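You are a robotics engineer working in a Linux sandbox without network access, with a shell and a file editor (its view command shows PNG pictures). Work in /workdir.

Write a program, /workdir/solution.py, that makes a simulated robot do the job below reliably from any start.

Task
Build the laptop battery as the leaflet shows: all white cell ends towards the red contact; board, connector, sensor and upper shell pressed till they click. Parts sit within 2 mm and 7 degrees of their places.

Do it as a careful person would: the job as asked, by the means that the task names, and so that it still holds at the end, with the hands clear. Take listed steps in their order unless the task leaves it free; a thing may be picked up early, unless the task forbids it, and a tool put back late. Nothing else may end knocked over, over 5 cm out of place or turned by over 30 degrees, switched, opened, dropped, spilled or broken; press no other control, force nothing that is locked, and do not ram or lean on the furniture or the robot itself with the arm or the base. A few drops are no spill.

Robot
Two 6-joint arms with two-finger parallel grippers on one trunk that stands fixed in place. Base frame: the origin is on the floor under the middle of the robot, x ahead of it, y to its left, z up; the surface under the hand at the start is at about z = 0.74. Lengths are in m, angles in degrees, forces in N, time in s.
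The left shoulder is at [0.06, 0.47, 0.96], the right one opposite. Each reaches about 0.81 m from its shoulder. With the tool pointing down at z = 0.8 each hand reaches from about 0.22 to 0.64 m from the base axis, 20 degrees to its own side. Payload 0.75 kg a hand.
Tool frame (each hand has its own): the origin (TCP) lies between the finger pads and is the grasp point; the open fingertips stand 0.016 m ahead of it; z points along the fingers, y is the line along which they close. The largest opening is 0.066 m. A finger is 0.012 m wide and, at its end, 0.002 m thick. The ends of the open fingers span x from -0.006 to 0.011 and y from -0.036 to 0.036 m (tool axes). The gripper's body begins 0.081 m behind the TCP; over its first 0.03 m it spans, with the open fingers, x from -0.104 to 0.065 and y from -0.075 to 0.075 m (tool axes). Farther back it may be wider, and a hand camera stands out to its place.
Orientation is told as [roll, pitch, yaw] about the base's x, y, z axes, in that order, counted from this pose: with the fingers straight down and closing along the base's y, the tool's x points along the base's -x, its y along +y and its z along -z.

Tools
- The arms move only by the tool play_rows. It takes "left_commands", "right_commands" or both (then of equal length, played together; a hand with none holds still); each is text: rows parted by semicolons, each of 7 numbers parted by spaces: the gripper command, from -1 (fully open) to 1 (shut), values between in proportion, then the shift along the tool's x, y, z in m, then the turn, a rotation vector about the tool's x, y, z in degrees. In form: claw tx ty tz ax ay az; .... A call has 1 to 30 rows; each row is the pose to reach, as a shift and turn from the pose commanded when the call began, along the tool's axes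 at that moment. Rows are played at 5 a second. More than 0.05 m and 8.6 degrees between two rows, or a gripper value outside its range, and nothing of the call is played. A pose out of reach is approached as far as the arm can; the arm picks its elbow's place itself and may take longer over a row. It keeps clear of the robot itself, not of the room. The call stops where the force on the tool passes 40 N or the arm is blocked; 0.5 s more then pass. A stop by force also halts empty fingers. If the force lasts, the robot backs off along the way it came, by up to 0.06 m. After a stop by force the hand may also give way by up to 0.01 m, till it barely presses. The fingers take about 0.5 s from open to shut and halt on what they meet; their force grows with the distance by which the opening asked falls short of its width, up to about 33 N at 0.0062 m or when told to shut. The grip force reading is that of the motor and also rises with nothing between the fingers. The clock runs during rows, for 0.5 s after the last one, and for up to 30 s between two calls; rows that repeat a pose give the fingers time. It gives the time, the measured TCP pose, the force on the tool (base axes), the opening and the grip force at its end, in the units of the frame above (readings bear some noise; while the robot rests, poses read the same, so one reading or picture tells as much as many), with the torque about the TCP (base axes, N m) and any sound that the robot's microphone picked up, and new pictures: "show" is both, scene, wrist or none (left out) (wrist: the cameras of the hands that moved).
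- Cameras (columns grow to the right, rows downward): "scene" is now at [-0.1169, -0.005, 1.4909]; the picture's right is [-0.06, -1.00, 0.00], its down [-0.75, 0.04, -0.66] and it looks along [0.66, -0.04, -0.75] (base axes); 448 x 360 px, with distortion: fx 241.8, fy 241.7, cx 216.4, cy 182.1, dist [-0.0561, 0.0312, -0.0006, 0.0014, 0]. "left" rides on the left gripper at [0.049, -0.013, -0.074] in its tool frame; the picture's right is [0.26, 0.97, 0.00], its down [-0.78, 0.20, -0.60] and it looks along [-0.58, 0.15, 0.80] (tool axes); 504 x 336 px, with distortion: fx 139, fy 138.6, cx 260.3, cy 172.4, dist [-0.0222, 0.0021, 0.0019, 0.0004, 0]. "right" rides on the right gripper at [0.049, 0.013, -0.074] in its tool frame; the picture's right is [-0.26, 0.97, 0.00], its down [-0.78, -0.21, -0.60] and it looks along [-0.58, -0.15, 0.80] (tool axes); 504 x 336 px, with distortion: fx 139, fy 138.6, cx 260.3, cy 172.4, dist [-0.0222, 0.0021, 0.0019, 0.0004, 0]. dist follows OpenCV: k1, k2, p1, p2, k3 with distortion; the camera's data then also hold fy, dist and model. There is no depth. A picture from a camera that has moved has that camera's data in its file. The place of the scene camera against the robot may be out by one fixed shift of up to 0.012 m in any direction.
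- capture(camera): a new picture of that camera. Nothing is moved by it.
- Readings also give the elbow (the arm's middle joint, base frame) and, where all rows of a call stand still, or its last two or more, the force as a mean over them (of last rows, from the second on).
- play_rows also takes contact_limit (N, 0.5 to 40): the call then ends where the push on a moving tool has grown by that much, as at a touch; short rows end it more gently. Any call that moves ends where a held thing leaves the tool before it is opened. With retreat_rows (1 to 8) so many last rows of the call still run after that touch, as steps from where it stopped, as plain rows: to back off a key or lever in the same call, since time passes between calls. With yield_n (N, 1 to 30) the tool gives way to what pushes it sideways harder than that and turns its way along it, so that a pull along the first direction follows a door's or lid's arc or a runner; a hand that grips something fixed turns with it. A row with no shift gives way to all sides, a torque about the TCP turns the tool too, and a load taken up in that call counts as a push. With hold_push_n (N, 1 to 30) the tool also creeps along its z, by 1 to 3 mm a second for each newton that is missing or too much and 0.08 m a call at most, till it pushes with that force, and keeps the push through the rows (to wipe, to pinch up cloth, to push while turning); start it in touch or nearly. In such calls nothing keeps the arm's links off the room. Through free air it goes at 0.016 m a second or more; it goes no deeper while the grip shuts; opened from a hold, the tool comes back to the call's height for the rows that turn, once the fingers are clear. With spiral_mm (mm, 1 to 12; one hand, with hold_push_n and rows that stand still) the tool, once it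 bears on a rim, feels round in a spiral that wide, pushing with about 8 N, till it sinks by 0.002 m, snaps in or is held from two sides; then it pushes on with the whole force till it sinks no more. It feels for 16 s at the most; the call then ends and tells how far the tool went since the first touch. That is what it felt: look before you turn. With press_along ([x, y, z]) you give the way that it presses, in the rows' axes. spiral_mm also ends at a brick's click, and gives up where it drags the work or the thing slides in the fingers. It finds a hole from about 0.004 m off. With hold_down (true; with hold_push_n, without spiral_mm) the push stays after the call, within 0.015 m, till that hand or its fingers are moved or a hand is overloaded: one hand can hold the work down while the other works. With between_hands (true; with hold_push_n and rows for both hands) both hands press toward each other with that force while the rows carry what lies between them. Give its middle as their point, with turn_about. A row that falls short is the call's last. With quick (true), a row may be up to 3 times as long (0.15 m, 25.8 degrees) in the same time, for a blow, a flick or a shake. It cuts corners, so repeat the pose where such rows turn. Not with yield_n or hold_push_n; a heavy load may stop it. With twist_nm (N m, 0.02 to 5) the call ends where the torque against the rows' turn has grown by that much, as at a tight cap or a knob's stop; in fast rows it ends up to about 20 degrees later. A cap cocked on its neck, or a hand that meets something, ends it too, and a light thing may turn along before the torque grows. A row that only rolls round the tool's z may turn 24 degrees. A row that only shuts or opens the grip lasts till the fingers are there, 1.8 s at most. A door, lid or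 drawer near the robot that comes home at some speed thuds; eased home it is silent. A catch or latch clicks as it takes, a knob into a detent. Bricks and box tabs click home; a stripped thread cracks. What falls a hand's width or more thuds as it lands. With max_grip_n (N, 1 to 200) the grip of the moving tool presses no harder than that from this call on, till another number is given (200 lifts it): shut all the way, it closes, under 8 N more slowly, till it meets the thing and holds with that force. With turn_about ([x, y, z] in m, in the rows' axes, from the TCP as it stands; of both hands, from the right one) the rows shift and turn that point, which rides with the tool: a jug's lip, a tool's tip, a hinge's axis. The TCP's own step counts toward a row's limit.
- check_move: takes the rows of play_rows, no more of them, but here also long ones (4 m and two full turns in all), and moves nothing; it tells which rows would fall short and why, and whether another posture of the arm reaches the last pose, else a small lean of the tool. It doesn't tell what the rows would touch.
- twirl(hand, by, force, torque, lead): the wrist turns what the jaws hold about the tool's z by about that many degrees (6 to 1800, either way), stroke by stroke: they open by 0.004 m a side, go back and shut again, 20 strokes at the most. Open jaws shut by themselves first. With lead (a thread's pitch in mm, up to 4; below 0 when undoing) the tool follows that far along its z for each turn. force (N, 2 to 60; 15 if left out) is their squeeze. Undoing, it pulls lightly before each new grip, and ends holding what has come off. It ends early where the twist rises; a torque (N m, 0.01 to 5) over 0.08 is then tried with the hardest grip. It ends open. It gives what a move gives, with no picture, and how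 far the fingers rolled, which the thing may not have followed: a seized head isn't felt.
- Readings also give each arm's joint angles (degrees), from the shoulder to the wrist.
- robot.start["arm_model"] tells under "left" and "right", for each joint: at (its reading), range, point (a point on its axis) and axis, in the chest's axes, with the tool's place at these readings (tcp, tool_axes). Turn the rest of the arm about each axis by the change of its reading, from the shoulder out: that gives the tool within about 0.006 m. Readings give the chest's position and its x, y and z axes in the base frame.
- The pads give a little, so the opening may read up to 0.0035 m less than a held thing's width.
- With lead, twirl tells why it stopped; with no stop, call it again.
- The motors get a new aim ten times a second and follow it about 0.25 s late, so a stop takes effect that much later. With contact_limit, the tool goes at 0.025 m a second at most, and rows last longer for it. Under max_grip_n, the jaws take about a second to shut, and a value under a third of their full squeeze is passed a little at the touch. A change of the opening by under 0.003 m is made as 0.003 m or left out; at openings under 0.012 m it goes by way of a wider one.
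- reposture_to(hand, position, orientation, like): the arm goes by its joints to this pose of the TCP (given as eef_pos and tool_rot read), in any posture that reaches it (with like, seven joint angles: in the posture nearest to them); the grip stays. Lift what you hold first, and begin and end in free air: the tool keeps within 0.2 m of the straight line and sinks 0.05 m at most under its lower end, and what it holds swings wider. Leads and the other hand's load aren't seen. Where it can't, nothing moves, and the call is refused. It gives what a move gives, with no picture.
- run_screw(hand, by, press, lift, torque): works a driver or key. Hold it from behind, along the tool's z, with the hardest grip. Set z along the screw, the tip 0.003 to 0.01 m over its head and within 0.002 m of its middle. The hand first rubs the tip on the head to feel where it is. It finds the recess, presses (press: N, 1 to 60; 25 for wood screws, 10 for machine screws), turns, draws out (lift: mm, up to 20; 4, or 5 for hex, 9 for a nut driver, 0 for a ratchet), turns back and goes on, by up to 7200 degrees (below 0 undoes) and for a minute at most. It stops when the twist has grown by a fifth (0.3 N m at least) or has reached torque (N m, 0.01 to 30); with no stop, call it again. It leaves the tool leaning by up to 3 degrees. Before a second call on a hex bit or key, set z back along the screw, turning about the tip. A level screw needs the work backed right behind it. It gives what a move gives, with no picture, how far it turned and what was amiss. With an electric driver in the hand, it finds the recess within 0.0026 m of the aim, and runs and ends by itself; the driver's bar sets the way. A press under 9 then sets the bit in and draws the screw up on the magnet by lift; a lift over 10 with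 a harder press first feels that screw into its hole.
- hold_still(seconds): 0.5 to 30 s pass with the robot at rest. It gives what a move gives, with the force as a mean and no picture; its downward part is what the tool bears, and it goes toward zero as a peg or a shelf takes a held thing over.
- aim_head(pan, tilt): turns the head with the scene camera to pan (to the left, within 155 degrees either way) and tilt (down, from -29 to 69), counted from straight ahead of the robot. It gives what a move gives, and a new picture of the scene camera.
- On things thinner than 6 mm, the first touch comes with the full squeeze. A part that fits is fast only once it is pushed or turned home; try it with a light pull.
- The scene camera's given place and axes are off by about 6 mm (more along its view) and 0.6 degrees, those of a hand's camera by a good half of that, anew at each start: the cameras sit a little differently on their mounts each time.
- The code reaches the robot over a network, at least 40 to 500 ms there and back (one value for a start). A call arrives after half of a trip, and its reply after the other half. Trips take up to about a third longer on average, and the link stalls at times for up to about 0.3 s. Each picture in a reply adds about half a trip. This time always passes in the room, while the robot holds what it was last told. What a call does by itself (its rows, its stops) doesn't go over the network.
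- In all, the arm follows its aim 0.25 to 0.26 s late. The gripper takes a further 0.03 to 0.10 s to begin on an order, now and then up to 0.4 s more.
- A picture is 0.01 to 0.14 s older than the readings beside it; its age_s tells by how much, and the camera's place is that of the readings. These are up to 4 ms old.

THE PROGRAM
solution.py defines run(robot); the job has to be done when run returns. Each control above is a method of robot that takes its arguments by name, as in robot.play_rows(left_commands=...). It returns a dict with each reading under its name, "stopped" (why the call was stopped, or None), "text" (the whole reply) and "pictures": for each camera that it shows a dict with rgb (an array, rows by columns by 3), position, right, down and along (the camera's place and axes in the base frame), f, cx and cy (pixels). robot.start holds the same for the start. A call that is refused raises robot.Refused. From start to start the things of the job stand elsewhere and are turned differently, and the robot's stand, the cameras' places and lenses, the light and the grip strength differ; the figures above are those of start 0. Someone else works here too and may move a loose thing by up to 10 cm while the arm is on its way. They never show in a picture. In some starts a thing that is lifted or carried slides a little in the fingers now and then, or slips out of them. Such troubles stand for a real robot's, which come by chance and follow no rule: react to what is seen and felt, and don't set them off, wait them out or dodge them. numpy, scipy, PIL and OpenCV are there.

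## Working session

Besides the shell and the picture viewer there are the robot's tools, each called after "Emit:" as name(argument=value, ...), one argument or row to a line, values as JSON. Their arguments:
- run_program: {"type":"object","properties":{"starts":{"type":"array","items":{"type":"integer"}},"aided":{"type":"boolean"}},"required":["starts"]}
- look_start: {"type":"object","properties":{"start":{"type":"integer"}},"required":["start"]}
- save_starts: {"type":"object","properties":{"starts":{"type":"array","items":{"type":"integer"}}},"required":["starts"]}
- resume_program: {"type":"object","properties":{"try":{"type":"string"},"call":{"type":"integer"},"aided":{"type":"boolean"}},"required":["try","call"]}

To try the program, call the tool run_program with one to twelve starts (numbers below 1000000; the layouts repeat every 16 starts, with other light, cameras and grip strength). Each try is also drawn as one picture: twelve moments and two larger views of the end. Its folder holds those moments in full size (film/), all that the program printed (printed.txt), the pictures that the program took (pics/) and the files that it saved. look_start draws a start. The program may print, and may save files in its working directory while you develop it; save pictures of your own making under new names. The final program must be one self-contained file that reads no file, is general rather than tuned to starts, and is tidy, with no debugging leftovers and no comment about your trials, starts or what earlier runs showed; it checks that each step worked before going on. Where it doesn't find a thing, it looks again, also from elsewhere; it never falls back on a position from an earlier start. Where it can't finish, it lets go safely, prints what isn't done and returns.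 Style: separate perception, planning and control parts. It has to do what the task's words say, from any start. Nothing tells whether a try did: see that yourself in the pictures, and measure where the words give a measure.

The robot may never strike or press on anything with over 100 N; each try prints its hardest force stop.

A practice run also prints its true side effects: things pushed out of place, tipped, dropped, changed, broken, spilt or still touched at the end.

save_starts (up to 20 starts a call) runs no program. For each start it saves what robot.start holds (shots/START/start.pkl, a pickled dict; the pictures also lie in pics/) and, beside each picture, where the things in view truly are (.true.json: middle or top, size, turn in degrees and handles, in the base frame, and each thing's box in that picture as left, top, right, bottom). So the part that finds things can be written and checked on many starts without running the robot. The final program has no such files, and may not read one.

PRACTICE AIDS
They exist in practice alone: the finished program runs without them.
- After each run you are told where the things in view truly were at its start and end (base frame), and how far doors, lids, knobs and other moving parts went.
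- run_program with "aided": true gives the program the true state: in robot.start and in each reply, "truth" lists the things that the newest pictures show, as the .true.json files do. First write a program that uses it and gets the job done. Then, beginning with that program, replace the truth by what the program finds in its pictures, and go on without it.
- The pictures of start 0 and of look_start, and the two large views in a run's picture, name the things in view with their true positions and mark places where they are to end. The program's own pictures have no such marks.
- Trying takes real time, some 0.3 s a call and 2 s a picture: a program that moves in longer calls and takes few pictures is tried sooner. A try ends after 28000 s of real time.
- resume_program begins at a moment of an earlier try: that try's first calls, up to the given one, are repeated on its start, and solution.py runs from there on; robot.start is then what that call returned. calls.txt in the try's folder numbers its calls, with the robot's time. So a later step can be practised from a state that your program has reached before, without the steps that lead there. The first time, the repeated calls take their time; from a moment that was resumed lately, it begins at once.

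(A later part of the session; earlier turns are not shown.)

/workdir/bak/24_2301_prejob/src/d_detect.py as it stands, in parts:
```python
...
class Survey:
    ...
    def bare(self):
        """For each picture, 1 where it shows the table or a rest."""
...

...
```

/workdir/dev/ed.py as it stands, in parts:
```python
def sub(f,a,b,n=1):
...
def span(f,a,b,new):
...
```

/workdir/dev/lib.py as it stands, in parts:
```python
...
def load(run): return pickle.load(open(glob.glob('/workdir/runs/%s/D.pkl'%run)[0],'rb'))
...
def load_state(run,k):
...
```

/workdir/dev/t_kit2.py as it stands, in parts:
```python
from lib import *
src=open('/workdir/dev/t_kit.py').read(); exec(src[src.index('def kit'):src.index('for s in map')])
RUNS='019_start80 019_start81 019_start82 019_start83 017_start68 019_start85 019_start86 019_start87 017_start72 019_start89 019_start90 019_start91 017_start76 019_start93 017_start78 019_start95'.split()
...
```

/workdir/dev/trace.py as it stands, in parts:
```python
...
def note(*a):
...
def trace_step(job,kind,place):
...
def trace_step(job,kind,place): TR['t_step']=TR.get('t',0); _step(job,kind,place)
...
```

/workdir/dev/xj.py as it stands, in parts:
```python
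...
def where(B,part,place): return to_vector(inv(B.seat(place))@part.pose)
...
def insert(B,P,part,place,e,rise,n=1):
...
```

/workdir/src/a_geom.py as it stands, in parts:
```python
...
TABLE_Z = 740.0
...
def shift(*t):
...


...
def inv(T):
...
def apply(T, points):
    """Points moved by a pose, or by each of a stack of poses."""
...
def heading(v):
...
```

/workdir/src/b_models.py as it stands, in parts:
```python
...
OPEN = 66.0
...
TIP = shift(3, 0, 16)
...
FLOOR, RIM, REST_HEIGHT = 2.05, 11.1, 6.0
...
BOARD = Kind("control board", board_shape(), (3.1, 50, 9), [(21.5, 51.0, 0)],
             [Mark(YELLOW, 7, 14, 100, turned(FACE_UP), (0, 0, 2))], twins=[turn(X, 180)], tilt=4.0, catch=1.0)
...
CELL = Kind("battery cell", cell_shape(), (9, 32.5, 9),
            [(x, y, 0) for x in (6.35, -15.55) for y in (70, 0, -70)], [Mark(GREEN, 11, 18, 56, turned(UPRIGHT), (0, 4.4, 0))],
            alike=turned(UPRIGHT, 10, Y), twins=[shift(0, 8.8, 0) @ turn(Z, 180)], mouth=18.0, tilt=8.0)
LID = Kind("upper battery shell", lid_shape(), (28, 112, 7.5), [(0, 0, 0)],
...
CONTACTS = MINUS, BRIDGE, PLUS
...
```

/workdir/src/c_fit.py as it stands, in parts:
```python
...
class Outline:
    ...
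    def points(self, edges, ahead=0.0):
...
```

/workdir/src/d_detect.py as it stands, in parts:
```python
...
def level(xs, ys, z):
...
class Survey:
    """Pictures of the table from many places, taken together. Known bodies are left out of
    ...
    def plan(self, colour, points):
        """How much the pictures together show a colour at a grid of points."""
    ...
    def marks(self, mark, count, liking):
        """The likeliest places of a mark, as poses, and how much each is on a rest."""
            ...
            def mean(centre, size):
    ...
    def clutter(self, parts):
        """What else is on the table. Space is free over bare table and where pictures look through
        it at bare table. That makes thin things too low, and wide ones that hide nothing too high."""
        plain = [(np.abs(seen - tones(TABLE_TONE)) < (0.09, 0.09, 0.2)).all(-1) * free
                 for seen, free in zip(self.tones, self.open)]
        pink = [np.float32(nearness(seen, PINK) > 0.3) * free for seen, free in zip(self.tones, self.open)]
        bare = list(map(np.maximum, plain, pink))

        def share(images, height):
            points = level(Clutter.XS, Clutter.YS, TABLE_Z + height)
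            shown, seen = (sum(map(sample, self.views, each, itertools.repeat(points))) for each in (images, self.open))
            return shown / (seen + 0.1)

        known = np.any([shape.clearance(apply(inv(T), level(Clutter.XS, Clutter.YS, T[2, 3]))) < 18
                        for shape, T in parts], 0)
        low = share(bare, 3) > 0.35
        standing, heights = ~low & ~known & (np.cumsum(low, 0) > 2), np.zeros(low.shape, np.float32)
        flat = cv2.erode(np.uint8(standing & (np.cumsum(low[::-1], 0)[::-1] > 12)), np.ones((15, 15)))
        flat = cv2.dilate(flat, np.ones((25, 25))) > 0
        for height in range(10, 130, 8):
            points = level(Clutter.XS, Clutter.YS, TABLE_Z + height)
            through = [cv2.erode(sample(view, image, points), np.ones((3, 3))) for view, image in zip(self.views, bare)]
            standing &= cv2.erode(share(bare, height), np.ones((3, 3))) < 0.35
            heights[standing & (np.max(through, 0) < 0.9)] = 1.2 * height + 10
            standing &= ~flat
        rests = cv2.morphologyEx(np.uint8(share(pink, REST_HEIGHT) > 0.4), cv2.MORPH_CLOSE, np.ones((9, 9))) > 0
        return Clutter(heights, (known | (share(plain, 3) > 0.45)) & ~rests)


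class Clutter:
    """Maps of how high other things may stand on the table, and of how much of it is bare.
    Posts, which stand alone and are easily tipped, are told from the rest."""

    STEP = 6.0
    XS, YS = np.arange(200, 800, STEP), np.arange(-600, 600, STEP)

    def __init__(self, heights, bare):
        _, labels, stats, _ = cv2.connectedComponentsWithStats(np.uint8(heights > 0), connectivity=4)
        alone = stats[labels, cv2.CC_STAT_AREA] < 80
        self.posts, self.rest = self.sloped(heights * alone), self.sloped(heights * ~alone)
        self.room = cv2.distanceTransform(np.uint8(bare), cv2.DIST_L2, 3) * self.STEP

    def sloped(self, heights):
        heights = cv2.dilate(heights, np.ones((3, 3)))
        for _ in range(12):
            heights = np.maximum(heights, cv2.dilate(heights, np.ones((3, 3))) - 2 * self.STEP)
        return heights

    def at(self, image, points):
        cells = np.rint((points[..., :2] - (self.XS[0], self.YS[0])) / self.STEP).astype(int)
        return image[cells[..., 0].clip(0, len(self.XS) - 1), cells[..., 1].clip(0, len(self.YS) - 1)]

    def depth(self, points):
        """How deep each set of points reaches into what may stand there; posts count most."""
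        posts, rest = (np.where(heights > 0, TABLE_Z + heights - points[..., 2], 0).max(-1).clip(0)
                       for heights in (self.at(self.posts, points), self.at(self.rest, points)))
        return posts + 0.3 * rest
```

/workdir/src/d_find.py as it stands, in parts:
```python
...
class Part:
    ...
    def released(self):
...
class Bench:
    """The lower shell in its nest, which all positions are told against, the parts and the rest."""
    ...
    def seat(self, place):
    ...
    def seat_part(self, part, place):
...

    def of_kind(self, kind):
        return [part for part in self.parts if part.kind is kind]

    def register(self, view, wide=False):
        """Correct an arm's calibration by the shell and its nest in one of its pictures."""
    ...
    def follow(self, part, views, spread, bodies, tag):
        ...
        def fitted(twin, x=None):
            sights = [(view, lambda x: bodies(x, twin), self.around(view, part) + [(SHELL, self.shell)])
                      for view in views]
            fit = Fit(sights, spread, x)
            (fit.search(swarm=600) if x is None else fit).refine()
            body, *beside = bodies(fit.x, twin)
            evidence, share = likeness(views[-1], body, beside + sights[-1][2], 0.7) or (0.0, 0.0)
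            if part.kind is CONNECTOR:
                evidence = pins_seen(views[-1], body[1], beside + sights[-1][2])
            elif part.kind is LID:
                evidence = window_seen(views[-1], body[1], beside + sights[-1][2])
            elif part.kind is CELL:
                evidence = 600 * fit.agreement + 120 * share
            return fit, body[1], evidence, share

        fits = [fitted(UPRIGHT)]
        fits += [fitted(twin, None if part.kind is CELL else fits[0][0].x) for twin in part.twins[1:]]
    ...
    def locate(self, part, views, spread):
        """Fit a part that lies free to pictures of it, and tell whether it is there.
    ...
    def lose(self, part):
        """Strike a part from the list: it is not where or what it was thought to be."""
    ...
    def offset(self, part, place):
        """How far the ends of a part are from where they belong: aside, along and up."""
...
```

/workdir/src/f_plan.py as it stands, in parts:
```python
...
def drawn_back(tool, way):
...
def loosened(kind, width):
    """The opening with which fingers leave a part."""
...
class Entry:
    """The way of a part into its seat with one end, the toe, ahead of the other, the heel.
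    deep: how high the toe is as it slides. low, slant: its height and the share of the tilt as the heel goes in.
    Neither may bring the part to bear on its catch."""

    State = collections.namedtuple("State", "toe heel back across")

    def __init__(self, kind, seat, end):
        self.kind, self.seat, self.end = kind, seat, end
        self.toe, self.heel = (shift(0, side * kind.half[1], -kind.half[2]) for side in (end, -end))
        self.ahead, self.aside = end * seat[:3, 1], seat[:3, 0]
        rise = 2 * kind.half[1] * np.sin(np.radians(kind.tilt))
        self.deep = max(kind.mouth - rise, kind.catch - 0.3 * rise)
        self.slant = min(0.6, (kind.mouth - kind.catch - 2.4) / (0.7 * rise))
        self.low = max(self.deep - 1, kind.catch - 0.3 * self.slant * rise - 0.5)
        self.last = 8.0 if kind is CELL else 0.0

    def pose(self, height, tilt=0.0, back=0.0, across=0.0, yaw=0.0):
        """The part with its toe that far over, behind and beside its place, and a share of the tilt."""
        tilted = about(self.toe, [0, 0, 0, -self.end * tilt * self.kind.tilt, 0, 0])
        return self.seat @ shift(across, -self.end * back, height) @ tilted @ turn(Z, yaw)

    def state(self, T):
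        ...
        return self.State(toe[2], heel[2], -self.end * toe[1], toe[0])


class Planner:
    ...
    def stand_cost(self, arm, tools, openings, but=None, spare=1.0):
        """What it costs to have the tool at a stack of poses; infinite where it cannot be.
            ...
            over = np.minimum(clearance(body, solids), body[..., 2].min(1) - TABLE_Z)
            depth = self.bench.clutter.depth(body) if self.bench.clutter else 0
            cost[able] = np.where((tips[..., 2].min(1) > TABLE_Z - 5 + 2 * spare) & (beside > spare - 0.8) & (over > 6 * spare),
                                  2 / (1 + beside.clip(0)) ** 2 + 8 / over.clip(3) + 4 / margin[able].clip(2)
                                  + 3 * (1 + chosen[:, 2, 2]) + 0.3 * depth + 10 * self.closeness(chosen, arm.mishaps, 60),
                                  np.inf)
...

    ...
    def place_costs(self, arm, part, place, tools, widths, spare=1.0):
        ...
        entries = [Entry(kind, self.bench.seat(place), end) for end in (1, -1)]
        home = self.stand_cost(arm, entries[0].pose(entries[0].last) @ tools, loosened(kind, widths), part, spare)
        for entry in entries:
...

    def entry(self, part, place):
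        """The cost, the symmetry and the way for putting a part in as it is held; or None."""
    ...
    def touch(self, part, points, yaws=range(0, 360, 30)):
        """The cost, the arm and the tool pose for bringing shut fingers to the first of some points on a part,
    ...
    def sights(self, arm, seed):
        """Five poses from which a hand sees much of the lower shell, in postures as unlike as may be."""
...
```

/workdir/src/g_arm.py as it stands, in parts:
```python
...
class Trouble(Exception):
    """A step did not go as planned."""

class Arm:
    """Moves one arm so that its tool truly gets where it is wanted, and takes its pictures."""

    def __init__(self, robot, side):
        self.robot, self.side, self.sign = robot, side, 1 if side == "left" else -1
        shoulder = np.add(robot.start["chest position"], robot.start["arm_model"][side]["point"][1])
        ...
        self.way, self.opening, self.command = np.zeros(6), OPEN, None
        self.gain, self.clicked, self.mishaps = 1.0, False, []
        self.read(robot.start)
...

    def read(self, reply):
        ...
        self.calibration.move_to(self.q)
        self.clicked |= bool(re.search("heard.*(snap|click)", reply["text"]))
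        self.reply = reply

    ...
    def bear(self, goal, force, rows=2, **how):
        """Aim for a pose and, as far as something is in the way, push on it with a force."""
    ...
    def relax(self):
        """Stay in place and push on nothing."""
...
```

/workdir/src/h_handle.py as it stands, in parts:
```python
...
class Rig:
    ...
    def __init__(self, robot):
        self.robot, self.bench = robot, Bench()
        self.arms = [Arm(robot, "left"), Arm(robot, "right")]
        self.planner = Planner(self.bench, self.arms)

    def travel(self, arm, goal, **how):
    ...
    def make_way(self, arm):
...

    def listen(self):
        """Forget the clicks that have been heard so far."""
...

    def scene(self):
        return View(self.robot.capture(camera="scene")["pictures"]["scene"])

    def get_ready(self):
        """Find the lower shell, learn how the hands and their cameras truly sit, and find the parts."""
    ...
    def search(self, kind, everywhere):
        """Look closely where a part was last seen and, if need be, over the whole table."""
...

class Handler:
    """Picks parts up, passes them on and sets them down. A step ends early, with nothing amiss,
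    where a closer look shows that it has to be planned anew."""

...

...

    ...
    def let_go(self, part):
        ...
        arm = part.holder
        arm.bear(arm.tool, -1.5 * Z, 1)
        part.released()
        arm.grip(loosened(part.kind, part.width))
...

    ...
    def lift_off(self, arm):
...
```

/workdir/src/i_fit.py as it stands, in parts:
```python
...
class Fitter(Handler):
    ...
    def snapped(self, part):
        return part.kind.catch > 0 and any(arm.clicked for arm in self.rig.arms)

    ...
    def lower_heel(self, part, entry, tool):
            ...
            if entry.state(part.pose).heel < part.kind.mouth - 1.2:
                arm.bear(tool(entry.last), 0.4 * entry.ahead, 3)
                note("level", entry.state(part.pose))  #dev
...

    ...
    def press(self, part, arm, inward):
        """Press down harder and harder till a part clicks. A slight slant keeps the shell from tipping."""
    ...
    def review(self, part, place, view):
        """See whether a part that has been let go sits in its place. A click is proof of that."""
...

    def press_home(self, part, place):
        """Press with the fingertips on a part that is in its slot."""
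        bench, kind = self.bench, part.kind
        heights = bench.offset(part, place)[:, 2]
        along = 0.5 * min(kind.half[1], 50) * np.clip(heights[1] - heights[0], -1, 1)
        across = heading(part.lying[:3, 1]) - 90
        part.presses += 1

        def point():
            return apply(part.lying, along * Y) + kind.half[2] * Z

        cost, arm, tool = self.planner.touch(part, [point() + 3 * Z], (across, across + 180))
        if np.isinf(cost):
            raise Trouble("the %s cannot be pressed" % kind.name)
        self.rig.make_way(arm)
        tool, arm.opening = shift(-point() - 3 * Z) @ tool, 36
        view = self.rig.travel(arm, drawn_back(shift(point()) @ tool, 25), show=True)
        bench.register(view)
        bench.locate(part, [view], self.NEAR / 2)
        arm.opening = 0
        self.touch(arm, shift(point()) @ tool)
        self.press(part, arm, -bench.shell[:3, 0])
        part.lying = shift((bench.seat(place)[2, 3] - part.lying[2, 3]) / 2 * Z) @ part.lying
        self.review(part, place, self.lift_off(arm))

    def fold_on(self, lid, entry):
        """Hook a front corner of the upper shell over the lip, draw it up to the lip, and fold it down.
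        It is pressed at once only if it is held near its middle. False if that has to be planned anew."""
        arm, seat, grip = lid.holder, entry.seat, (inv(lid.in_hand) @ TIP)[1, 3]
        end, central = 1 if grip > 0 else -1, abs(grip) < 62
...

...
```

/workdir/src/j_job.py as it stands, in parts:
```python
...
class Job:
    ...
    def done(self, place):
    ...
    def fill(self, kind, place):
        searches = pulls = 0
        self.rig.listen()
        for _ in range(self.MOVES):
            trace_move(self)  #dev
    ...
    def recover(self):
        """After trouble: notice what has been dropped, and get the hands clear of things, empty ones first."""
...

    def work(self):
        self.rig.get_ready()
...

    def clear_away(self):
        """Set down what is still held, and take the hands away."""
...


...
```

View /workdir/v/a.png

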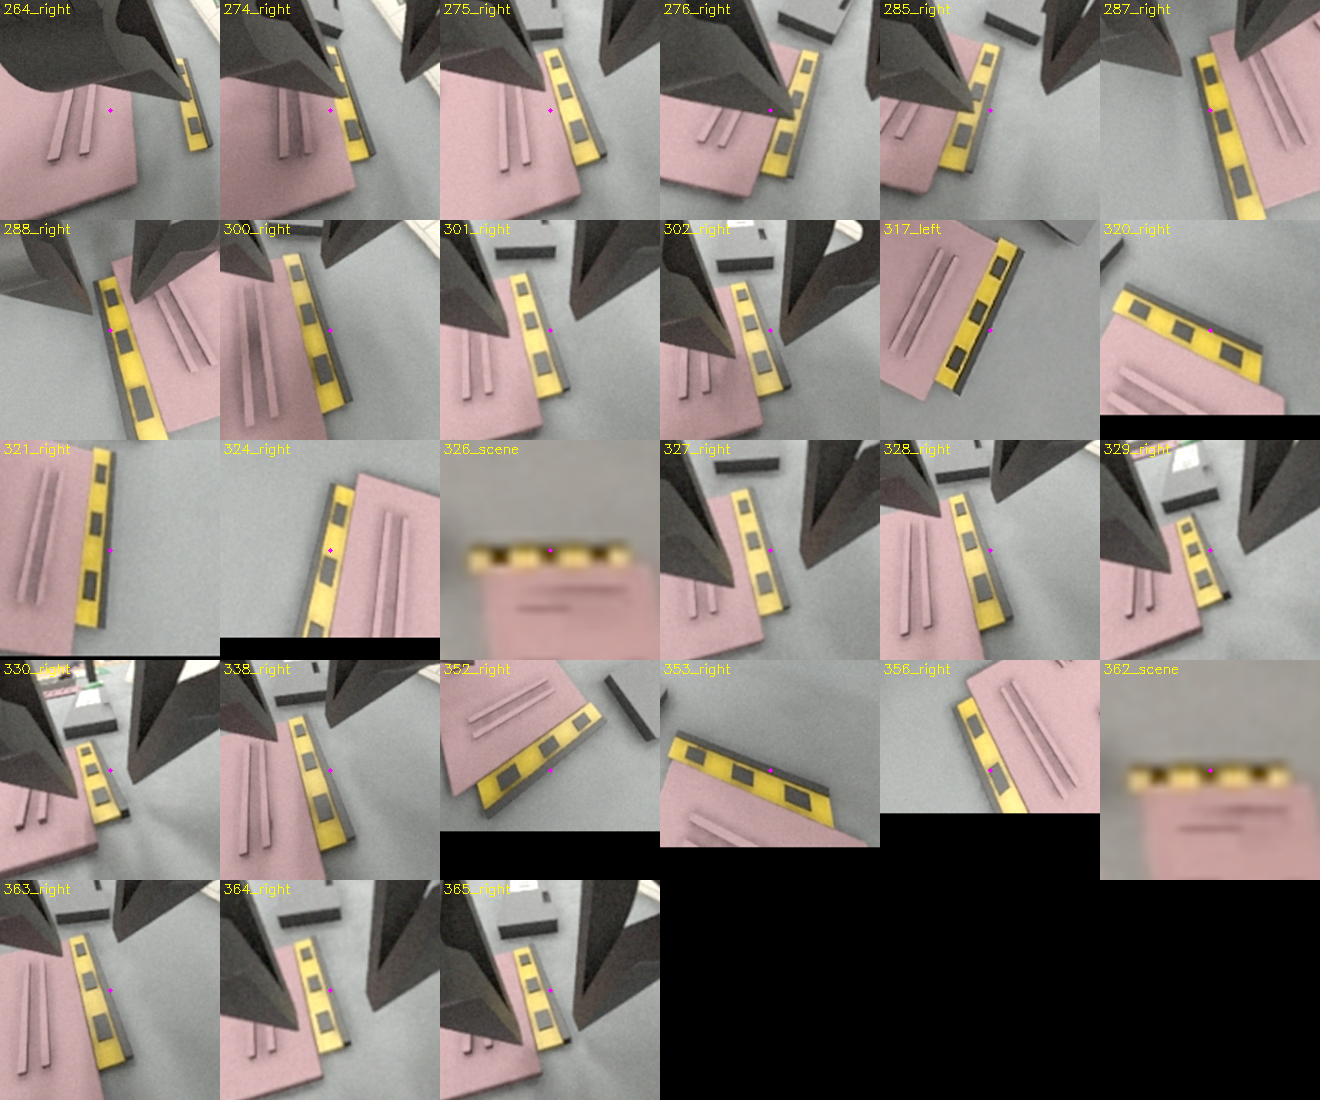

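```bash
cd /workdir && dev/py dev/at.py 019_start90 600 55 750 655 770 150 330
```

```text
27
```

View /workdir/v/a.png

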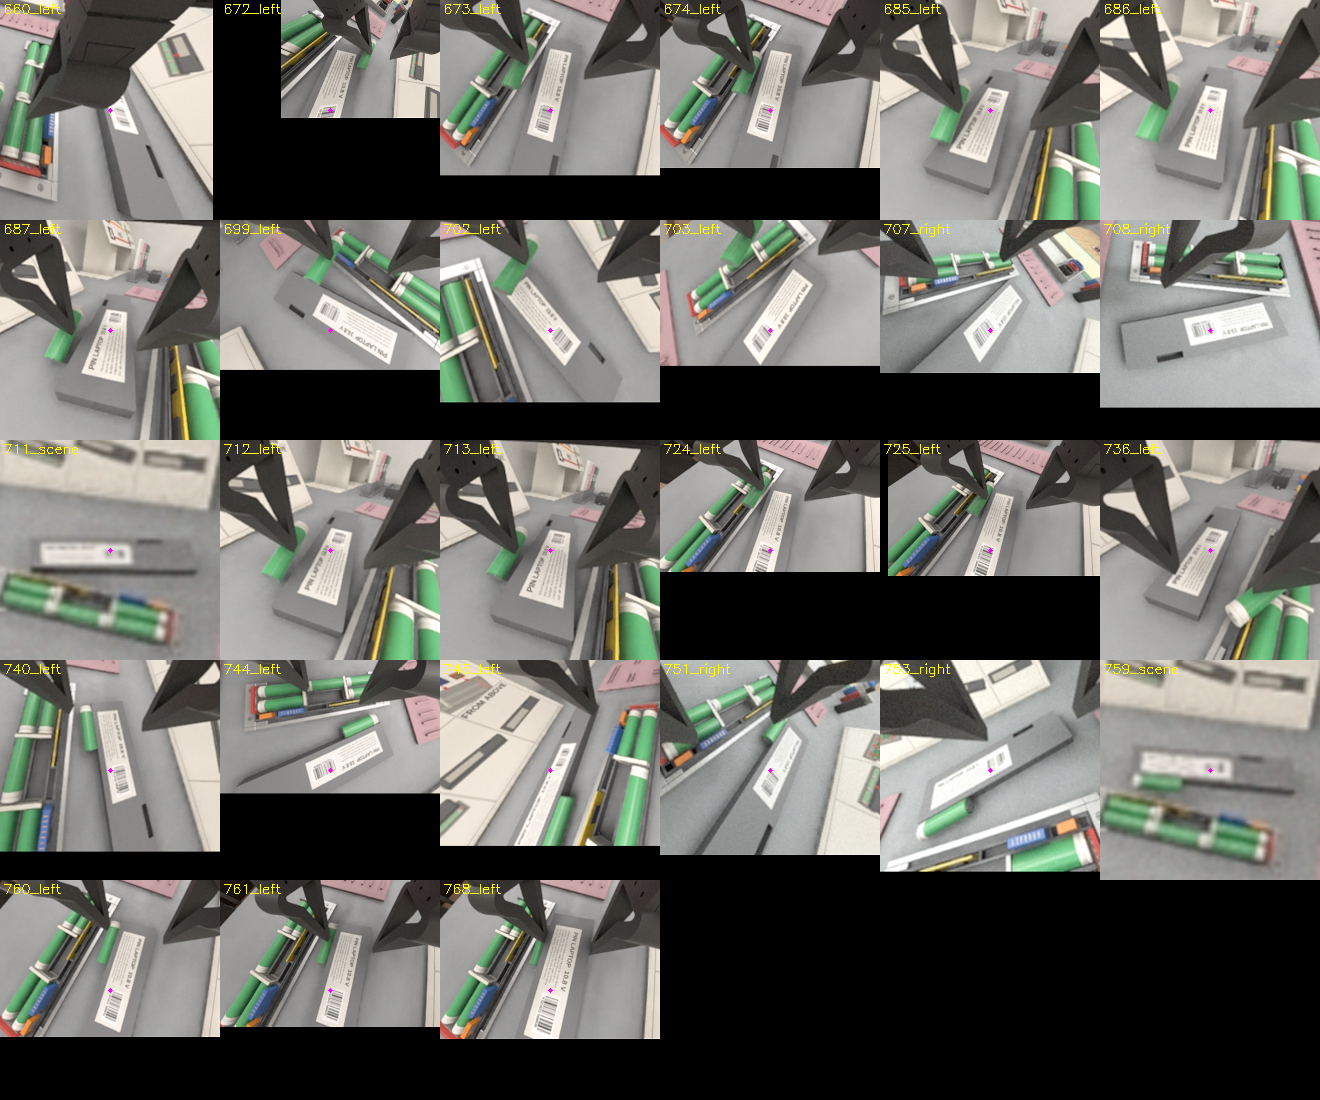

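```bash
cd /workdir && python3 - <<'E'
import sys; sys.path.insert(0,'/workdir/dev')
from ed import *
# ---- cells leave the fingers higher
sub('b_models.py','mouth=18.0, tilt=8.0','mouth=18.0, tilt=7.0')
sub('f_plan.py','self.last = 8.0 if kind is CELL else 0.0','self.last = self.pose(11.5, across=-1) if kind is CELL else seat')
sub('f_plan.py','''    Neither may bring the part to bear on its catch."""''','''    Neither may bring the part to bear on its catch. last: where it is let go; a cell's fingers must stay
    above the parts beside it."""''')
sub('f_plan.py','''        home = self.stand_cost(arm, entries[0].pose(entries[0].last) @ tools, loosened(kind, widths), part, spare)''',
'''        openings = loosened(kind, widths) + 4 * spare * (kind is CELL)
        home = self.stand_cost(arm, entries[0].last @ tools, openings, part, spare)''')
sub('i_fit.py','arm.bear(tool(entry.last), 0.4 * entry.ahead, 3)','arm.bear(entry.last @ inv(part.in_hand), 0.4 * entry.ahead, 3)')
sub('h_handle.py','''        arm.bear(arm.tool, -1.5 * Z, 1)
        part.released()''','''        if part.kind is CELL:
            arm.relax()
        else:
            arm.bear(arm.tool, -1.5 * Z, 1)
        part.released()''')
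# ---- the ear
sub('g_arm.py','''class Arm:
''','''class Ear:
    """A catch snaps as it takes and pops as it lets go. Counts those that hold."""

    def __init__(self):
        self.caught, self.clicked, self.popped_at = 0, False, np.zeros(3)

    def hear(self, text, spot):
        for sound in re.findall("snap|click|pop", " ".join(re.findall("heard.*", text))):
            self.clicked = sound != "pop"
            self.caught += 1 if self.clicked else -1
            self.popped_at = self.popped_at if self.clicked else spot


class Arm:
''')
sub('g_arm.py','''    def __init__(self, robot, side):
        self.robot, self.side, self.sign = robot, side,''','''    def __init__(self, robot, side, ear):
        self.robot, self.ear, self.side, self.sign = robot, ear, side,''')
sub('g_arm.py','self.gain, self.clicked, self.mishaps = 1.0, False, []','self.gain, self.mishaps = 1.0, []')
sub('g_arm.py','''        self.clicked |= bool(re.search("heard.*(snap|click)", reply["text"]))''','''        self.ear.hear(reply["text"], self.told[:3, 3])''')
sub('h_handle.py','''        self.robot, self.bench = robot, Bench()
        self.arms = [Arm(robot, "left"), Arm(robot, "right")]''','''        self.robot, self.bench, self.ear = robot, Bench(), Ear()
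        self.arms = [Arm(robot, side, self.ear) for side in ("left", "right")]''')
span('h_handle.py','    def listen(self):','    def scene(self):','')
sub('i_fit.py','return part.kind.catch > 0 and any(arm.clicked for arm in self.rig.arms)','return part.kind.catch > 0 and self.rig.ear.clicked')
sub('j_job.py','        self.rig.listen()\n','        self.rig.ear.clicked = False\n')
span('i_fit.py','    def press_home(self, part, place):','    def fold_on','''    def press_home(self, part, place):
        """Press on the higher half of a part that is in its slot."""
        bench, heights = self.bench, self.bench.offset(part, place)[:, 2]
        part.presses += 1
        view = self.press_on(part, 0.5 * min(part.kind.half[1], 50) * np.clip(heights[1] - heights[0], -1, 1))
        part.lying = shift((bench.seat(place)[2, 3] - part.lying[2, 3]) / 2 * Z) @ part.lying
        self.review(part, place, view)

    def press_on(self, part, along):
        """Press with the fingertips on top of a part, that far from its middle, and give a picture of it."""
        bench, across = self.bench, heading(part.lying[:3, 1]) - 90

        def point():
            return apply(part.lying, along * Y) + part.kind.half[2] * Z

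        cost, arm, tool = self.planner.touch(part, [point() + 3 * Z], (across, across + 180))
        if np.isinf(cost):
            raise Trouble("the %s cannot be pressed" % part.kind.name)
        self.rig.make_way(arm)
        tool, arm.opening = shift(-point() - 3 * Z) @ tool, 36
        view = self.rig.travel(arm, drawn_back(shift(point()) @ tool, 25), show=True)
        bench.register(view)
        bench.locate(part, [view], self.NEAR / 2)
        arm.opening = 0
        self.touch(arm, shift(point()) @ tool)
        self.press(part, arm, -bench.shell[:3, 0])
        return self.lift_off(arm)

''')
# ---- mend and inspect
span('j_job.py','    def work(self):','    def clear_away','''    def mend(self):
        """If a catch has been heard to let go, press again on the parts that have one, the nearest first."""
        ear, parts = self.rig.ear, [part for part in self.bench.parts if part.kind.catch and part.place is not None]
        spots = [(part, along) for part in parts for along in ((0, -30, 30) if part.kind is BOARD else (0,))]
        spots.sort(key=lambda spot: np.linalg.norm(apply(spot[0].lying, spot[1] * Y) - ear.popped_at))
        for part, along in spots:
            if ear.caught < len(parts):
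                note("MEND", part.kind.name, along)  #dev
                ear.clicked = False
                try:
                    self.hands.press_on(part, along)
                except Trouble:
                    self.recover()
                self.bench.seat_part(part, part.place)
        ear.caught = len(parts)

    def work(self):
        """Before the upper shell hides them, it is seen that all the parts are still in their places."""
        self.rig.get_ready()
        for _ in range(3):
            self.take_steps(self.steps[:-1])
            if self.rig.inspect():
                return self.take_steps(self.steps[-1:])
        raise Trouble("the parts do not stay in their places")

    def take_steps(self, steps):
        for kind, place in steps:
            if not self.done(place):
                trace_step(self, kind, place)  #dev
                self.fill(kind, place)
                if not self.done(place):
                    raise Trouble("the %s could not be fitted" % kind.name)
                self.mend()

''')
sub('h_handle.py','''

class Handler:''','''
    def inspect(self):
        """Look the lower shell over from close by, and tell whether no part has gone from it."""
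        arm, views = self.arms[0 if self.bench.shell[1, 3] > 0 else 1], []
        self.make_way(arm)
        arm.opening = OPEN
        for goal in self.planner.sights(arm, 0)[1:4]:
            views.append(self.travel(arm, goal, show=True))
            self.bench.register(views[-1])
        return self.bench.count_seated(views)


class Handler:''')
sub('d_find.py','''    def of_kind(self, kind):''','''    def count_seated(self, views):
        """Strike off the parts whose colour is not seen in their places, and tell whether all are there."""
        survey, count = Survey(views, []), len(self.parts)
        for part in [part for part in self.parts if part.place is not None and part.kind not in CONTACTS]:
            half = part.kind.half
            top = apply(part.lying, level(np.linspace(-3, 3, 7), np.linspace(-0.6, 0.6, 9) * half[1], half[2] - 1))
            shown = survey.plan(part.kind.marks[0].colour, top).mean(1).max()
            note("inspect", part.kind.name, "%.2f" % shown)  #dev
            if shown < 0.1:
                self.lose(part)
        return len(self.parts) == count

    def of_kind(self, kind):''')
# ---- rests as raised ground
sub('d_detect.py','return Clutter(heights, (known | (share(plain, 3) > 0.45)) & ~rests)','return Clutter(heights, known | (share(plain, 3) > 0.45), rests)')
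sub('d_detect.py','''    """Maps of how high other things may stand on the table, and of how much of it is bare.
    Posts,''','''    """Maps of how high other things may stand on the table, of how much of it is bare, and of the rests.
    Posts,''')
sub('d_detect.py','def __init__(self, heights, bare):','def __init__(self, heights, bare, rests):')
sub('d_detect.py','''        self.posts, self.rest = self.sloped(heights * alone), self.sloped(heights * ~alone)
        self.room = cv2.distanceTransform(np.uint8(bare), cv2.DIST_L2, 3) * self.STEP''','''        self.posts, self.others = self.sloped(heights * alone), self.sloped(heights * ~alone)
        self.room = cv2.distanceTransform(np.uint8(bare & ~rests), cv2.DIST_L2, 3) * self.STEP
        self.ground = TABLE_Z + REST_HEIGHT * cv2.blur(np.float32(rests), (3, 3))''')
sub('d_detect.py','are told from the rest."""','are told from the others."""')
span('d_detect.py','        posts, rest = (np.where',None,'''        posts, others = (np.where(heights > 0, TABLE_Z + heights - points[..., 2], 0).max(-1).clip(0)
                         for heights in (self.at(self.posts, points), self.at(self.others, points)))
        return posts + 0.3 * others

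    def cost(self, tips, body):
        """For a stack of hands: what it costs to have the fingertips in a rest and the body in other things."""
        sunk = (self.at(self.ground, tips) - tips[..., 2].clip(TABLE_Z)).max(-1).clip(0)
        return 0.35 * sunk ** 2 + 0.3 * self.depth(body)
''')
sub('f_plan.py','depth = self.bench.clutter.depth(body) if self.bench.clutter else 0','cramped = self.bench.clutter.cost(tips, body) if self.bench.clutter else 0')
sub('f_plan.py','0.3 * depth + 10','cramped + 10')
E
grep -n "clicked\|listen\|\.last\b" src/*.py dev/trace.py | cut -c1-140; python3 dev/sl.py 019_start91 5 3000;  python3 dev/sl.py 019_start93 5 2000; python3 dev/sl.py 019_start81 1,2 2500; grep -n "STOPPED" runs/019_start91/log.txt runs/019_start89/log.txt | cut -c1-250
```

```text
src/f_plan.py:151:        self.last = self.pose(11.5, across=-1) if kind is CELL else seat
src/f_plan.py:213:        home = self.stand_cost(arm, entries[0].last @ tools, openings, part, spare)
src/g_arm.py:13:        self.caught, self.clicked, self.popped_at = 0, False, np.zeros(3)
src/g_arm.py:17:            self.clicked = sound != "pop"
src/g_arm.py:18:            self.caught += 1 if self.clicked else -1
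src/g_arm.py:19:            self.popped_at = self.popped_at if self.clicked else spot
src/i_fit.py:17:        return part.kind.catch > 0 and self.rig.ear.clicked
src/i_fit.py:106:                arm.bear(entry.last @ inv(part.in_hand), 0.4 * entry.ahead, 3)
src/j_job.py:23:        self.rig.ear.clicked = False
src/j_job.py:88:                ear.clicked = False
##### 019_start91 
 STEP5@514 
  [242] plan 6.2 LR~ 
  [244] plan 6.3 LR~ @-0.6 g32.8/34.0 
  [253] plan 6.3 LR~ @0.4 g5.2/6.0 
  [265] plan 2.9 R felt toe 6.9 heel 7.2 back 0.6 across 0.6 error -2.0 | d(10.7 b4.0 a3.6) | d(3.8 b5.3 a0.5) s(4.6 b0.7) h(7.8) s(5.0 b0.3) h(7.6) s(5.6 b0.3) h(6.9) | d(5.0 b2.1 a0.7) s(4.9 b1.3) s(4.8 b1.1) h(7.6) s(5.1 b0.5) h(6.9) | d(3.3 b3.4 a-1.1) s(4.2 b0.6) h(8.1) s(5.7 b0.3) h(7.6) s(5.2 b0.2) h(7.2) | d(5.6 b1.7 a0.7) s(5.7 b1.4) s(4.7 b1.6) s(4.6 b0.8) h(7.0) | d(11.4 b4.8 a2.3) | d(6.7 b1.4 a0.5) | d(5.3 b3.3 a1.4) s(4.5 b0.6) h(8.1) s(6.1 b-0.1) h(8.3) s(6.3 b-0.0) h(8.1) | d(11.8 b4.6 a4.0) | d(6.3 b1.3 a1.4) T:the connect..ind its slot 
  [355] plan 8.0 RL 
  [362] plan 4.3 L @-0.7 g5.2/6.0 
  [372] plan 2.7 L felt toe 7.3 heel 7.4 back 1.9 across 0.4 error -1.7 | d(10.7 b4.5 a3.4) | d(10.9 b5.4 a3.9) | d(5.6 b0.7 a0.2) s(6.0 b0.1) h(8.5) s(3.6 b0.3) h(7.8) s(4.5 b-1.2) h(7.0) | d(10.7 b3.9 a2.4) | d(11.0 b5.0 a2.8) | d(11.3 b5.6 a5.4) | d(3.3 b2.8 a-1.2) s(2.8 b2.9) s(3.0 b1.6) s(2.2 b-1.4) h(7.1) | d(5.9 b-0.2 a0.7) | d(10.9 b5.1 a1.1) | d(3.4 b4.1 a0.2) s(3.2 b0.7) h(8.4) s(5.2 b-0.1) h(7.6) s(4.7 b-1.0) h(7.3) T:the connect..ind its slot 
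  [454] plan 5.5 L felt toe 8.9 heel 8.7 back -2.1 across -0.9 error -0.2 | d(3.7 b0.9 a0.4) s(4.2 b0.5) h(6.0) LV(4.9 4.8) DN(3.9 3.8) p6 p8 p10 p12 p14 p16 p18 p20 p22 REV(-0.8 0.5 1.6 -0.7 0.5 -0.8) True p6 *snap* p8
##### 019_start93 
 STEP5@403 
  [187] plan 6.1 RL~R~ 
  [189] plan 6.5 RL~R~ 
  [191] plan 6.4 RL~R~ @-1.2 g23.1/24.0 
  [202] plan 5.7 RL~R~ @0.3 g6.9/6.0 T:the fingers..he connector 
  [215] plan 6.7 RL~R~ @0.1 g5.6/6.0 
  [227] plan 4.3 LR~ @-0.2 g5.2/6.0 
  [240] plan 0.6 R felt toe 6.5 heel 6.4 back 0.0 across -1.8 error -2.6 | d(4.7 b0.3 a0.4) s(4.3 b0.2) h(7.0) s(4.2 b-0.4) h(7.0) s(4.5 b-1.4) h(7.0) | d(10.1 b4.4 a2.8) | d(9.9 b3.7 a1.5) | d(2.9 b2.0 a-0.8) s(3.9 b-0.2) h(7.6) s(4.8 b0.3) h(7.5) s(4.9 b-1.3) h(7.3) | d(3.0 b1.8 a0.1) s(3.2 b0.4) h(8.0) s(5.0 b-0.6) h(7.8) s(5.2 b-1.0) h(7.4) | d(10.9 b2.4 a2.0) | d(4.0 b4.5 a0.4) s(3.8 b1.3) s(4.0 b-0.1) h(7.6) s(5.4 b-0.9) h(7.1) | d(10.8 b3.3 a1.3) | d(5.2 b0.8 a0.4) s(5.2 b0.5) h(7.8) s(5.0 b-0.3) h(7.4) s(5.0 b-0.9) h(6.8) | d(4.9 b1.1 a0.2) s(4.5 b0.9) h(7.8) s(5.2 b-0.7) h(7.6) s(5.4 b-1.0) h(7.3) T:the connect..ind its slot 
  [331] plan 2.2 R felt toe 8.4 heel 8.3 back -0.3 across -2.3 error -0.7 | d(9.1 b1.7 a1.4) | d(2.7 b2.5 a-0.3) s(3.2 b-0.1) h(6.6) s(3.5 b-0.5) h(6.5) s(3.6 b-0.6) h(6.3) LV(5.4 5.2) DN(3.9 3.9) p6 *snap* p8
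##### 019_start81 
 STEP1@206 
  [78] plan 4.3 RL @-0.5 g39.1/40.0 
  [85] plan 3.9 RL 
  [92] plan 0.9 L @-0.6 g2.7/4.0 
  [100] plan 0.5 L | d(1.6 b2.9 a0.5) s(2.3 b-0.6) h(4.6) LV(0.1 -0.1) DN(-0.4 -0.6) REV(0.5 0.0 1.0 0.6 0.0 0.9) True 
 STEP2@286 
  [113] plan 3.3 R @-0.2 g2.7/4.0 
  [124] plan 2.8 R | d(6.8 b1.8 a1.5) | d(7.0 b2.5 a1.7) | d(6.8 b2.6 a0.2) | d(6.4 b3.2 a1.4) | d(12.2 b4.3 a3.3) | d(6.2 b2.6 a1.9) | d(6.1 b2.7 a1.1) | d(6.2 b1.7 a1.4) | d(5.9 b1.9 a1.3) | d(6.0 b2.4 a1.4) T:the bridge ..ind its slot 
  [182] plan 4.5 R | d(6.0 b3.9 a0.6) | d(5.8 b4.0 a1.1) | d(5.5 b2.4 a1.0) s(5.3 b0.6) h(10.3) s(5.6 b-2.9) h(10.0) s(5.4 b-2.6) h(9.3) | d(5.9 b2.5 a1.2) | d(6.1 b3.2 a0.3) | d(5.3 b4.9 a0.2) s(5.4 b2.0) s(5.4 b2.1) s(5.2 b0.9) h(9.2) | d(5.5 b2.4 a1.2) s(5.7 b2.5) s(5.8 b1.1) h(9.7) s(5.7 b-2.1) h(8.9) | d(5.0 b1.7 a-0.0) s(4.9 b0.8) h(9.3) s(4.5 b-1.4) h(8.8) s(4.5 b-1.6) h(8.3) | d(4.5 b2.5 a0.2) s(4.4 b0.3) h(8.8) s(4.4 b-1.3) h(8.5) s(4.3 b-1.8) h(7.8) LV(5.9 6.1) DN(5.9 5.8) DN(5.5 5.5) DN(5.7 5.8) DN(5.4 5.4) | d(4.4 b2.9 a-0.6) s(4.3 b2.9) s(4.4 b2.2) s(4.5 b0.3) h(8.3) T:the bridge ..ind its slot 
  [294] plan 4.8 RL 
  [301] plan 1.4 L @-0.7 g2.7/4.0 
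  [309] plan 1.7 L | d(3.6 b3.9 a-0.4) s(2.1 b1.0) h(7.1) LV(3.0 3.1) DN(-0.8 -0.3) REV(-0.2 0.2 0.4 0.0 0.2 0.4) True
runs/019_start91/log.txt:527:[516 932] STOPPED stopped in row 1 (right hand): the force on the tool passed its limit at 40 N (the readings are from after the stop); the commanded pose is now the measured one
runs/019_start91/log.txt:549:[542 979] STOPPED stopped in row 1 (left hand): the force on the tool passed its limit at 40 N (the readings are from after the stop); the commanded pose is now the measured one
runs/019_start91/log.txt:557:[556 1001] STOPPED stopped in row 1 (left hand): the force on the tool passed its limit at 40 N (the readings are from after the stop); the commanded pose is now the measured one
runs/019_start89/log.txt:513:[434 849] STOPPED stopped in row 1 (right hand): the force on the tool passed its limit at 40 N (the readings are from after the stop); the commanded pose is now the measured one
```

```bash
cd /workdir && python3 dev/sl.py 019_start91 6 2500; cat > dev/t_calls.py <<'E'
# t_calls.py RUN step t0 t1
from lib import *
run,k,t0,t1=sys.argv[1],int(sys.argv[2]),float(sys.argv[3]),float(sys.argv[4])
calls=pickle.load(open(glob.glob('/workdir/runs/%s*'%run)[0]+'/calls.pkl','rb')); B,arms,P=load_state(run,k)
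for c in calls:
    if t0<c[5]<t1:
        arm=arms[c[0]=='right']; T=arm.calibration.tool(c[2]); Tc=arm.calibration.tool(c[1])
        print(c[0][0],'%.1f'%c[5],fmt:=(T@TIP)[:3,3].round(1),'z',T[:3,2],'cmd',((Tc@TIP)-(T@TIP))[:3,3].round(1),'F',c[6][:3].round(),'gap %.1f/%.0f'%(c[7],c[8]))
E
dev/py dev/t_calls.py 019_start91 6 920 940;  dev/py dev/t_calls.py 019_start91 6 968 1004; echo; dev/py dev/t_calls.py 019_start89 6 838 852
```

```text
##### 019_start91 
 STEP6@888 
  [495] plan 13.9 RLR~ pull right [378.1 -267.0 760.3] [0.0 0.0 -1.0] [-36.1 -11.7  
  [498] plan 14.8 RLR~ pull right [382.2 -279.3 759.4] [0.0 0.0 -1.0] [-38.0 -0.9 - pulled [1.1 -1.6 2.4] 
  [507] plan 15.5 RLR~ @-0.5 STOPPED stopped in row 1 (right hand): the force on the tool T:the right a.. was stopped 
  [519] plan 16.6 RLR~ @-2.9 g17.4/18.0 
  [527] plan 10.8 RLR~ 
  [534] plan 8.3 LR~ @-1.9 STOPPED stopped in row 1 (left hand): the force on the tool  T:the left ar.. was stopped 
  [545] plan 8.7 LR~ @-2.6 STOPPED stopped in row 1 (left hand): the force on the tool  T:the left ar.. was stopped 
  [559] plan 13.4 RLR~ @-0.6 g17.4/18.0 
  [570] plan 12.2 RLR~ 
  [577] plan 9.2 LR~ @-1.3 g14.8/16.0 
  [587] plan 8.2 LR~ @-1.7 g5.2/6.0 
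  [603] plan 4.0 R felt toe 7.5 heel 7.6 back 2.4 across 0.7 error -1.5 | d(4.9 b3.1 a0.9) s(4.0 b0.5) h(5.4) LV(2.6 2.6) DN(2.2 2.1) DN(2.2 2.1) p6 p8 p10 *snap* p12
r 921.0 [ 334.5 -298.5  848.9] z [-0.15  0.24 -0.96] cmd [2.2 1.  7.3] F [ 6.  3. -4.] gap 29.9/30
r 923.0 [ 336.  -301.7  787.6] z [-0.17  0.29 -0.94] cmd [2.1 1.4 0.6] F [1. 0. 4.] gap 29.9/30
r 924.9 [ 331.2 -288.9  758.1] z [-0.09  0.25 -0.96] cmd [2.1 1.7 1. ] F [ 1. -0.  4.] gap 25.0/26
r 926.4 [ 332.6 -287.2  754.2] z [-0.06  0.25 -0.97] cmd [0.4 0.9 0.2] F [2. 1. 3.] gap 25.0/26
r 927.4 [ 332.3 -289.1  752.8] z [-0.06  0.24 -0.97] cmd [0.2 1.7 0.9] F [2. 0. 4.] gap 25.0/26
r 928.4 [ 332.2 -287.2  752.7] z [-0.06  0.25 -0.97] cmd [-1.5  0.8  1.5] F [2. 1. 1.] gap 25.0/26
r 929.4 [ 329.9 -287.3  754.2] z [-0.07  0.25 -0.97] cmd [4.7 0.9 6.9] F [ 8.  4. -6.] gap 25.0/26
r 930.8 [ 330.8 -285.1  743.2] z [-0.07  0.24 -0.97] cmd [5.4 2.9 2. ] F [-5. -4.  5.] gap 25.0/26
r 931.7 [ 333.3 -284.9  744.8] z [-0.06  0.25 -0.97] cmd [2.9 2.7 0.4] F [-1. -1.  0.] gap 0.0/0
r 933.7 [ 333.1 -285.8  744.4] z [-0.06  0.25 -0.97] cmd [5.  3.1 5.4] F [-0. -1. -1.] gap 0.0/0
r 935.7 [ 335.2 -295.1  782.7] z [-0.06  0.25 -0.97] cmd [7.8 2.  9.4] F [ 2.  1. -8.] gap 0.0/0
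r 968.3 [ 299.6 -379.5  996.5] z [-0.01 -0.   -1.  ] cmd [ 0.2 -1.3  8.5] F [7. 4. 1.] gap 30.4/30
l 971.7 [349.6  55.  786.1] z [ 0.01 -0.01 -1.  ] cmd [ 7.5 -3.2  3.7] F [-8. 10.  3.] gap 29.9/30
l 973.5 [351.1  57.8 752.4] z [-0.01 -0.04 -1.  ] cmd [4.9 2.6 2.3] F [ 2. -3.  4.] gap 25.0/26
l 974.8 [351.1  58.4 750.6] z [-0.   -0.04 -1.  ] cmd [ 7.4 -3.7 16.9] F [  7. -10.  -6.] gap 25.0/26
l 976.1 [351.2  57.4 741.4] z [ 0.   -0.05 -1.  ] cmd [ 7.3 -3.3  3.3] F [-9. 12. 11.] gap 25.5/26
l 977.1 [351.2  57.4 741.3] z [ 0.   -0.04 -1.  ] cmd [ 6.  -1.6  3.3] F [-8. 11. 10.] gap 25.5/26
l 978.1 [351.3  57.3 741.3] z [-0.   -0.04 -1.  ] cmd [ 5.1 -1.8  2.5] F [-10.  13.  11.] gap 25.7/26
l 979.0 [351.5  58.8 741.2] z [-0.   -0.03 -1.  ] cmd [ 4.9 -3.3  2.6] F [ 1. -2.  1.] gap 14.8/0
l 982.0 [353.2  60.  741.4] z [-0.   -0.03 -1.  ] cmd [ 5.7 -3.5  9.6] F [-6.  8.  1.] gap 22.9/23
l 984.0 [357.8  64.1 778.3] z [ 0.   -0.03 -1.  ] cmd [ 5.5 -8.3 22.9] F [ 0.  2. -6.] gap 22.9/23
l 988.7 [364.   66.4 779. ] z [-0.14 -0.05 -0.99] cmd [ 3.8 -3.2  7.3] F [-10.  10.   2.] gap 29.9/30
l 990.6 [363.5  63.1 780.2] z [-0.17 -0.06 -0.98] cmd [ 3.6 -3.6  8. ] F [-7.  8.  1.] gap 29.9/30
l 992.2 [358.3  59.1 753.3] z [-0.21 -0.07 -0.98] cmd [ 3.3 -5.   6.5] F [-4.  4.  2.] gap 26.0/26
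l 993.5 [355.8  59.5 750.1] z [-0.21 -0.07 -0.97] cmd [ 0.  -1.   2.6] F [ 0. -1.  3.] gap 26.0/26
l 994.6 [355.4  59.8 749.7] z [-0.22 -0.07 -0.97] cmd [ 2.9 -4.9  7. ] F [-3.  3.  2.] gap 26.0/26
l 995.6 [356.6  60.  751.4] z [-0.21 -0.07 -0.98] cmd [ 4.1 -6.3 18.2] F [ 11. -13.  -6.] gap 26.0/26
l 996.6 [355.8  60.7 749.9] z [-0.21 -0.07 -0.98] cmd [-0.4 -3.4  3.3] F [-1.  1.  2.] gap 26.0/26
l 998.0 [354.3  59.8 742.5] z [-0.21 -0.07 -0.97] cmd [-1.4 -4.1  0.2] F [-3.  4.  9.] gap 26.0/26
l 998.9 [354.4  59.3 742.5] z [-0.21 -0.07 -0.97] cmd [ 1.9 -7.6  3.6] F [-6.  9. 10.] gap 26.8/26
l 999.9 [354.4  59.5 742.4] z [-0.21 -0.07 -0.97] cmd [-1.9 -4.4 -0.6] F [-5.  8. 12.] gap 26.5/26
l 1000.8 [354.5  62.1 742.3] z [-0.22 -0.06 -0.97] cmd [-2.1 -6.9 -0.5] F [-2.  3. -0.] gap 16.4/0
l 1003.0 [355.3  60.5 742.5] z [-0.21 -0.07 -0.97] cmd [ 2.8 -4.8 10.6] F [ 7. -8.  0.] gap 24.2/24

r 840.7 [ 381.2 -380.6  783.4] z [ 0.05 -0.01 -1.  ] cmd [ 5.2 -0.6  3.4] F [-3. -1. -1.] gap 30.4/30
r 842.5 [ 382.3 -382.2  754.1] z [ 0.08 -0.01 -1.  ] cmd [ 1.2 -1.3  0.2] F [3. 2. 5.] gap 27.5/28
r 843.8 [ 380.5 -381.9  749.9] z [ 0.07 -0.   -1.  ] cmd [ 7.7 -0.4  2.1] F [-7. -1.  5.] gap 27.5/28
r 844.8 [ 382.3 -381.8  749.6] z [ 0.07 -0.   -1.  ] cmd [ 5.8 -1.   2.2] F [-7. -2.  2.] gap 27.5/28
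r 846.2 [ 383.1 -383.   740.4] z [ 0.07 -0.01 -1.  ] cmd [6.6 0.2 0.3] F [-10.  -2.  13.] gap 27.2/28
r 847.1 [ 383.3 -382.9  740.3] z [ 0.07 -0.   -1.  ] cmd [ 1.6 -1.2 -1.5] F [-1.  0. 12.] gap 27.2/28
r 848.1 [ 383.4 -382.8  740.2] z [ 0.07 -0.   -1.  ] cmd [ 0.8  1.1 -2.1] F [-0. -2. 17.] gap 27.2/28
r 848.9 [ 383.5 -382.4  740.5] z [ 0.07 -0.   -1.  ] cmd [ 0.7  0.7 -2.4] F [0. 1. 5.] gap 20.2/0
r 851.0 [ 383.7 -383.9  740.3] z [ 0.07 -0.01 -1.  ] cmd [5.1 2.4 3.5] F [-4. -2.  9.] gap 28.2/28
```

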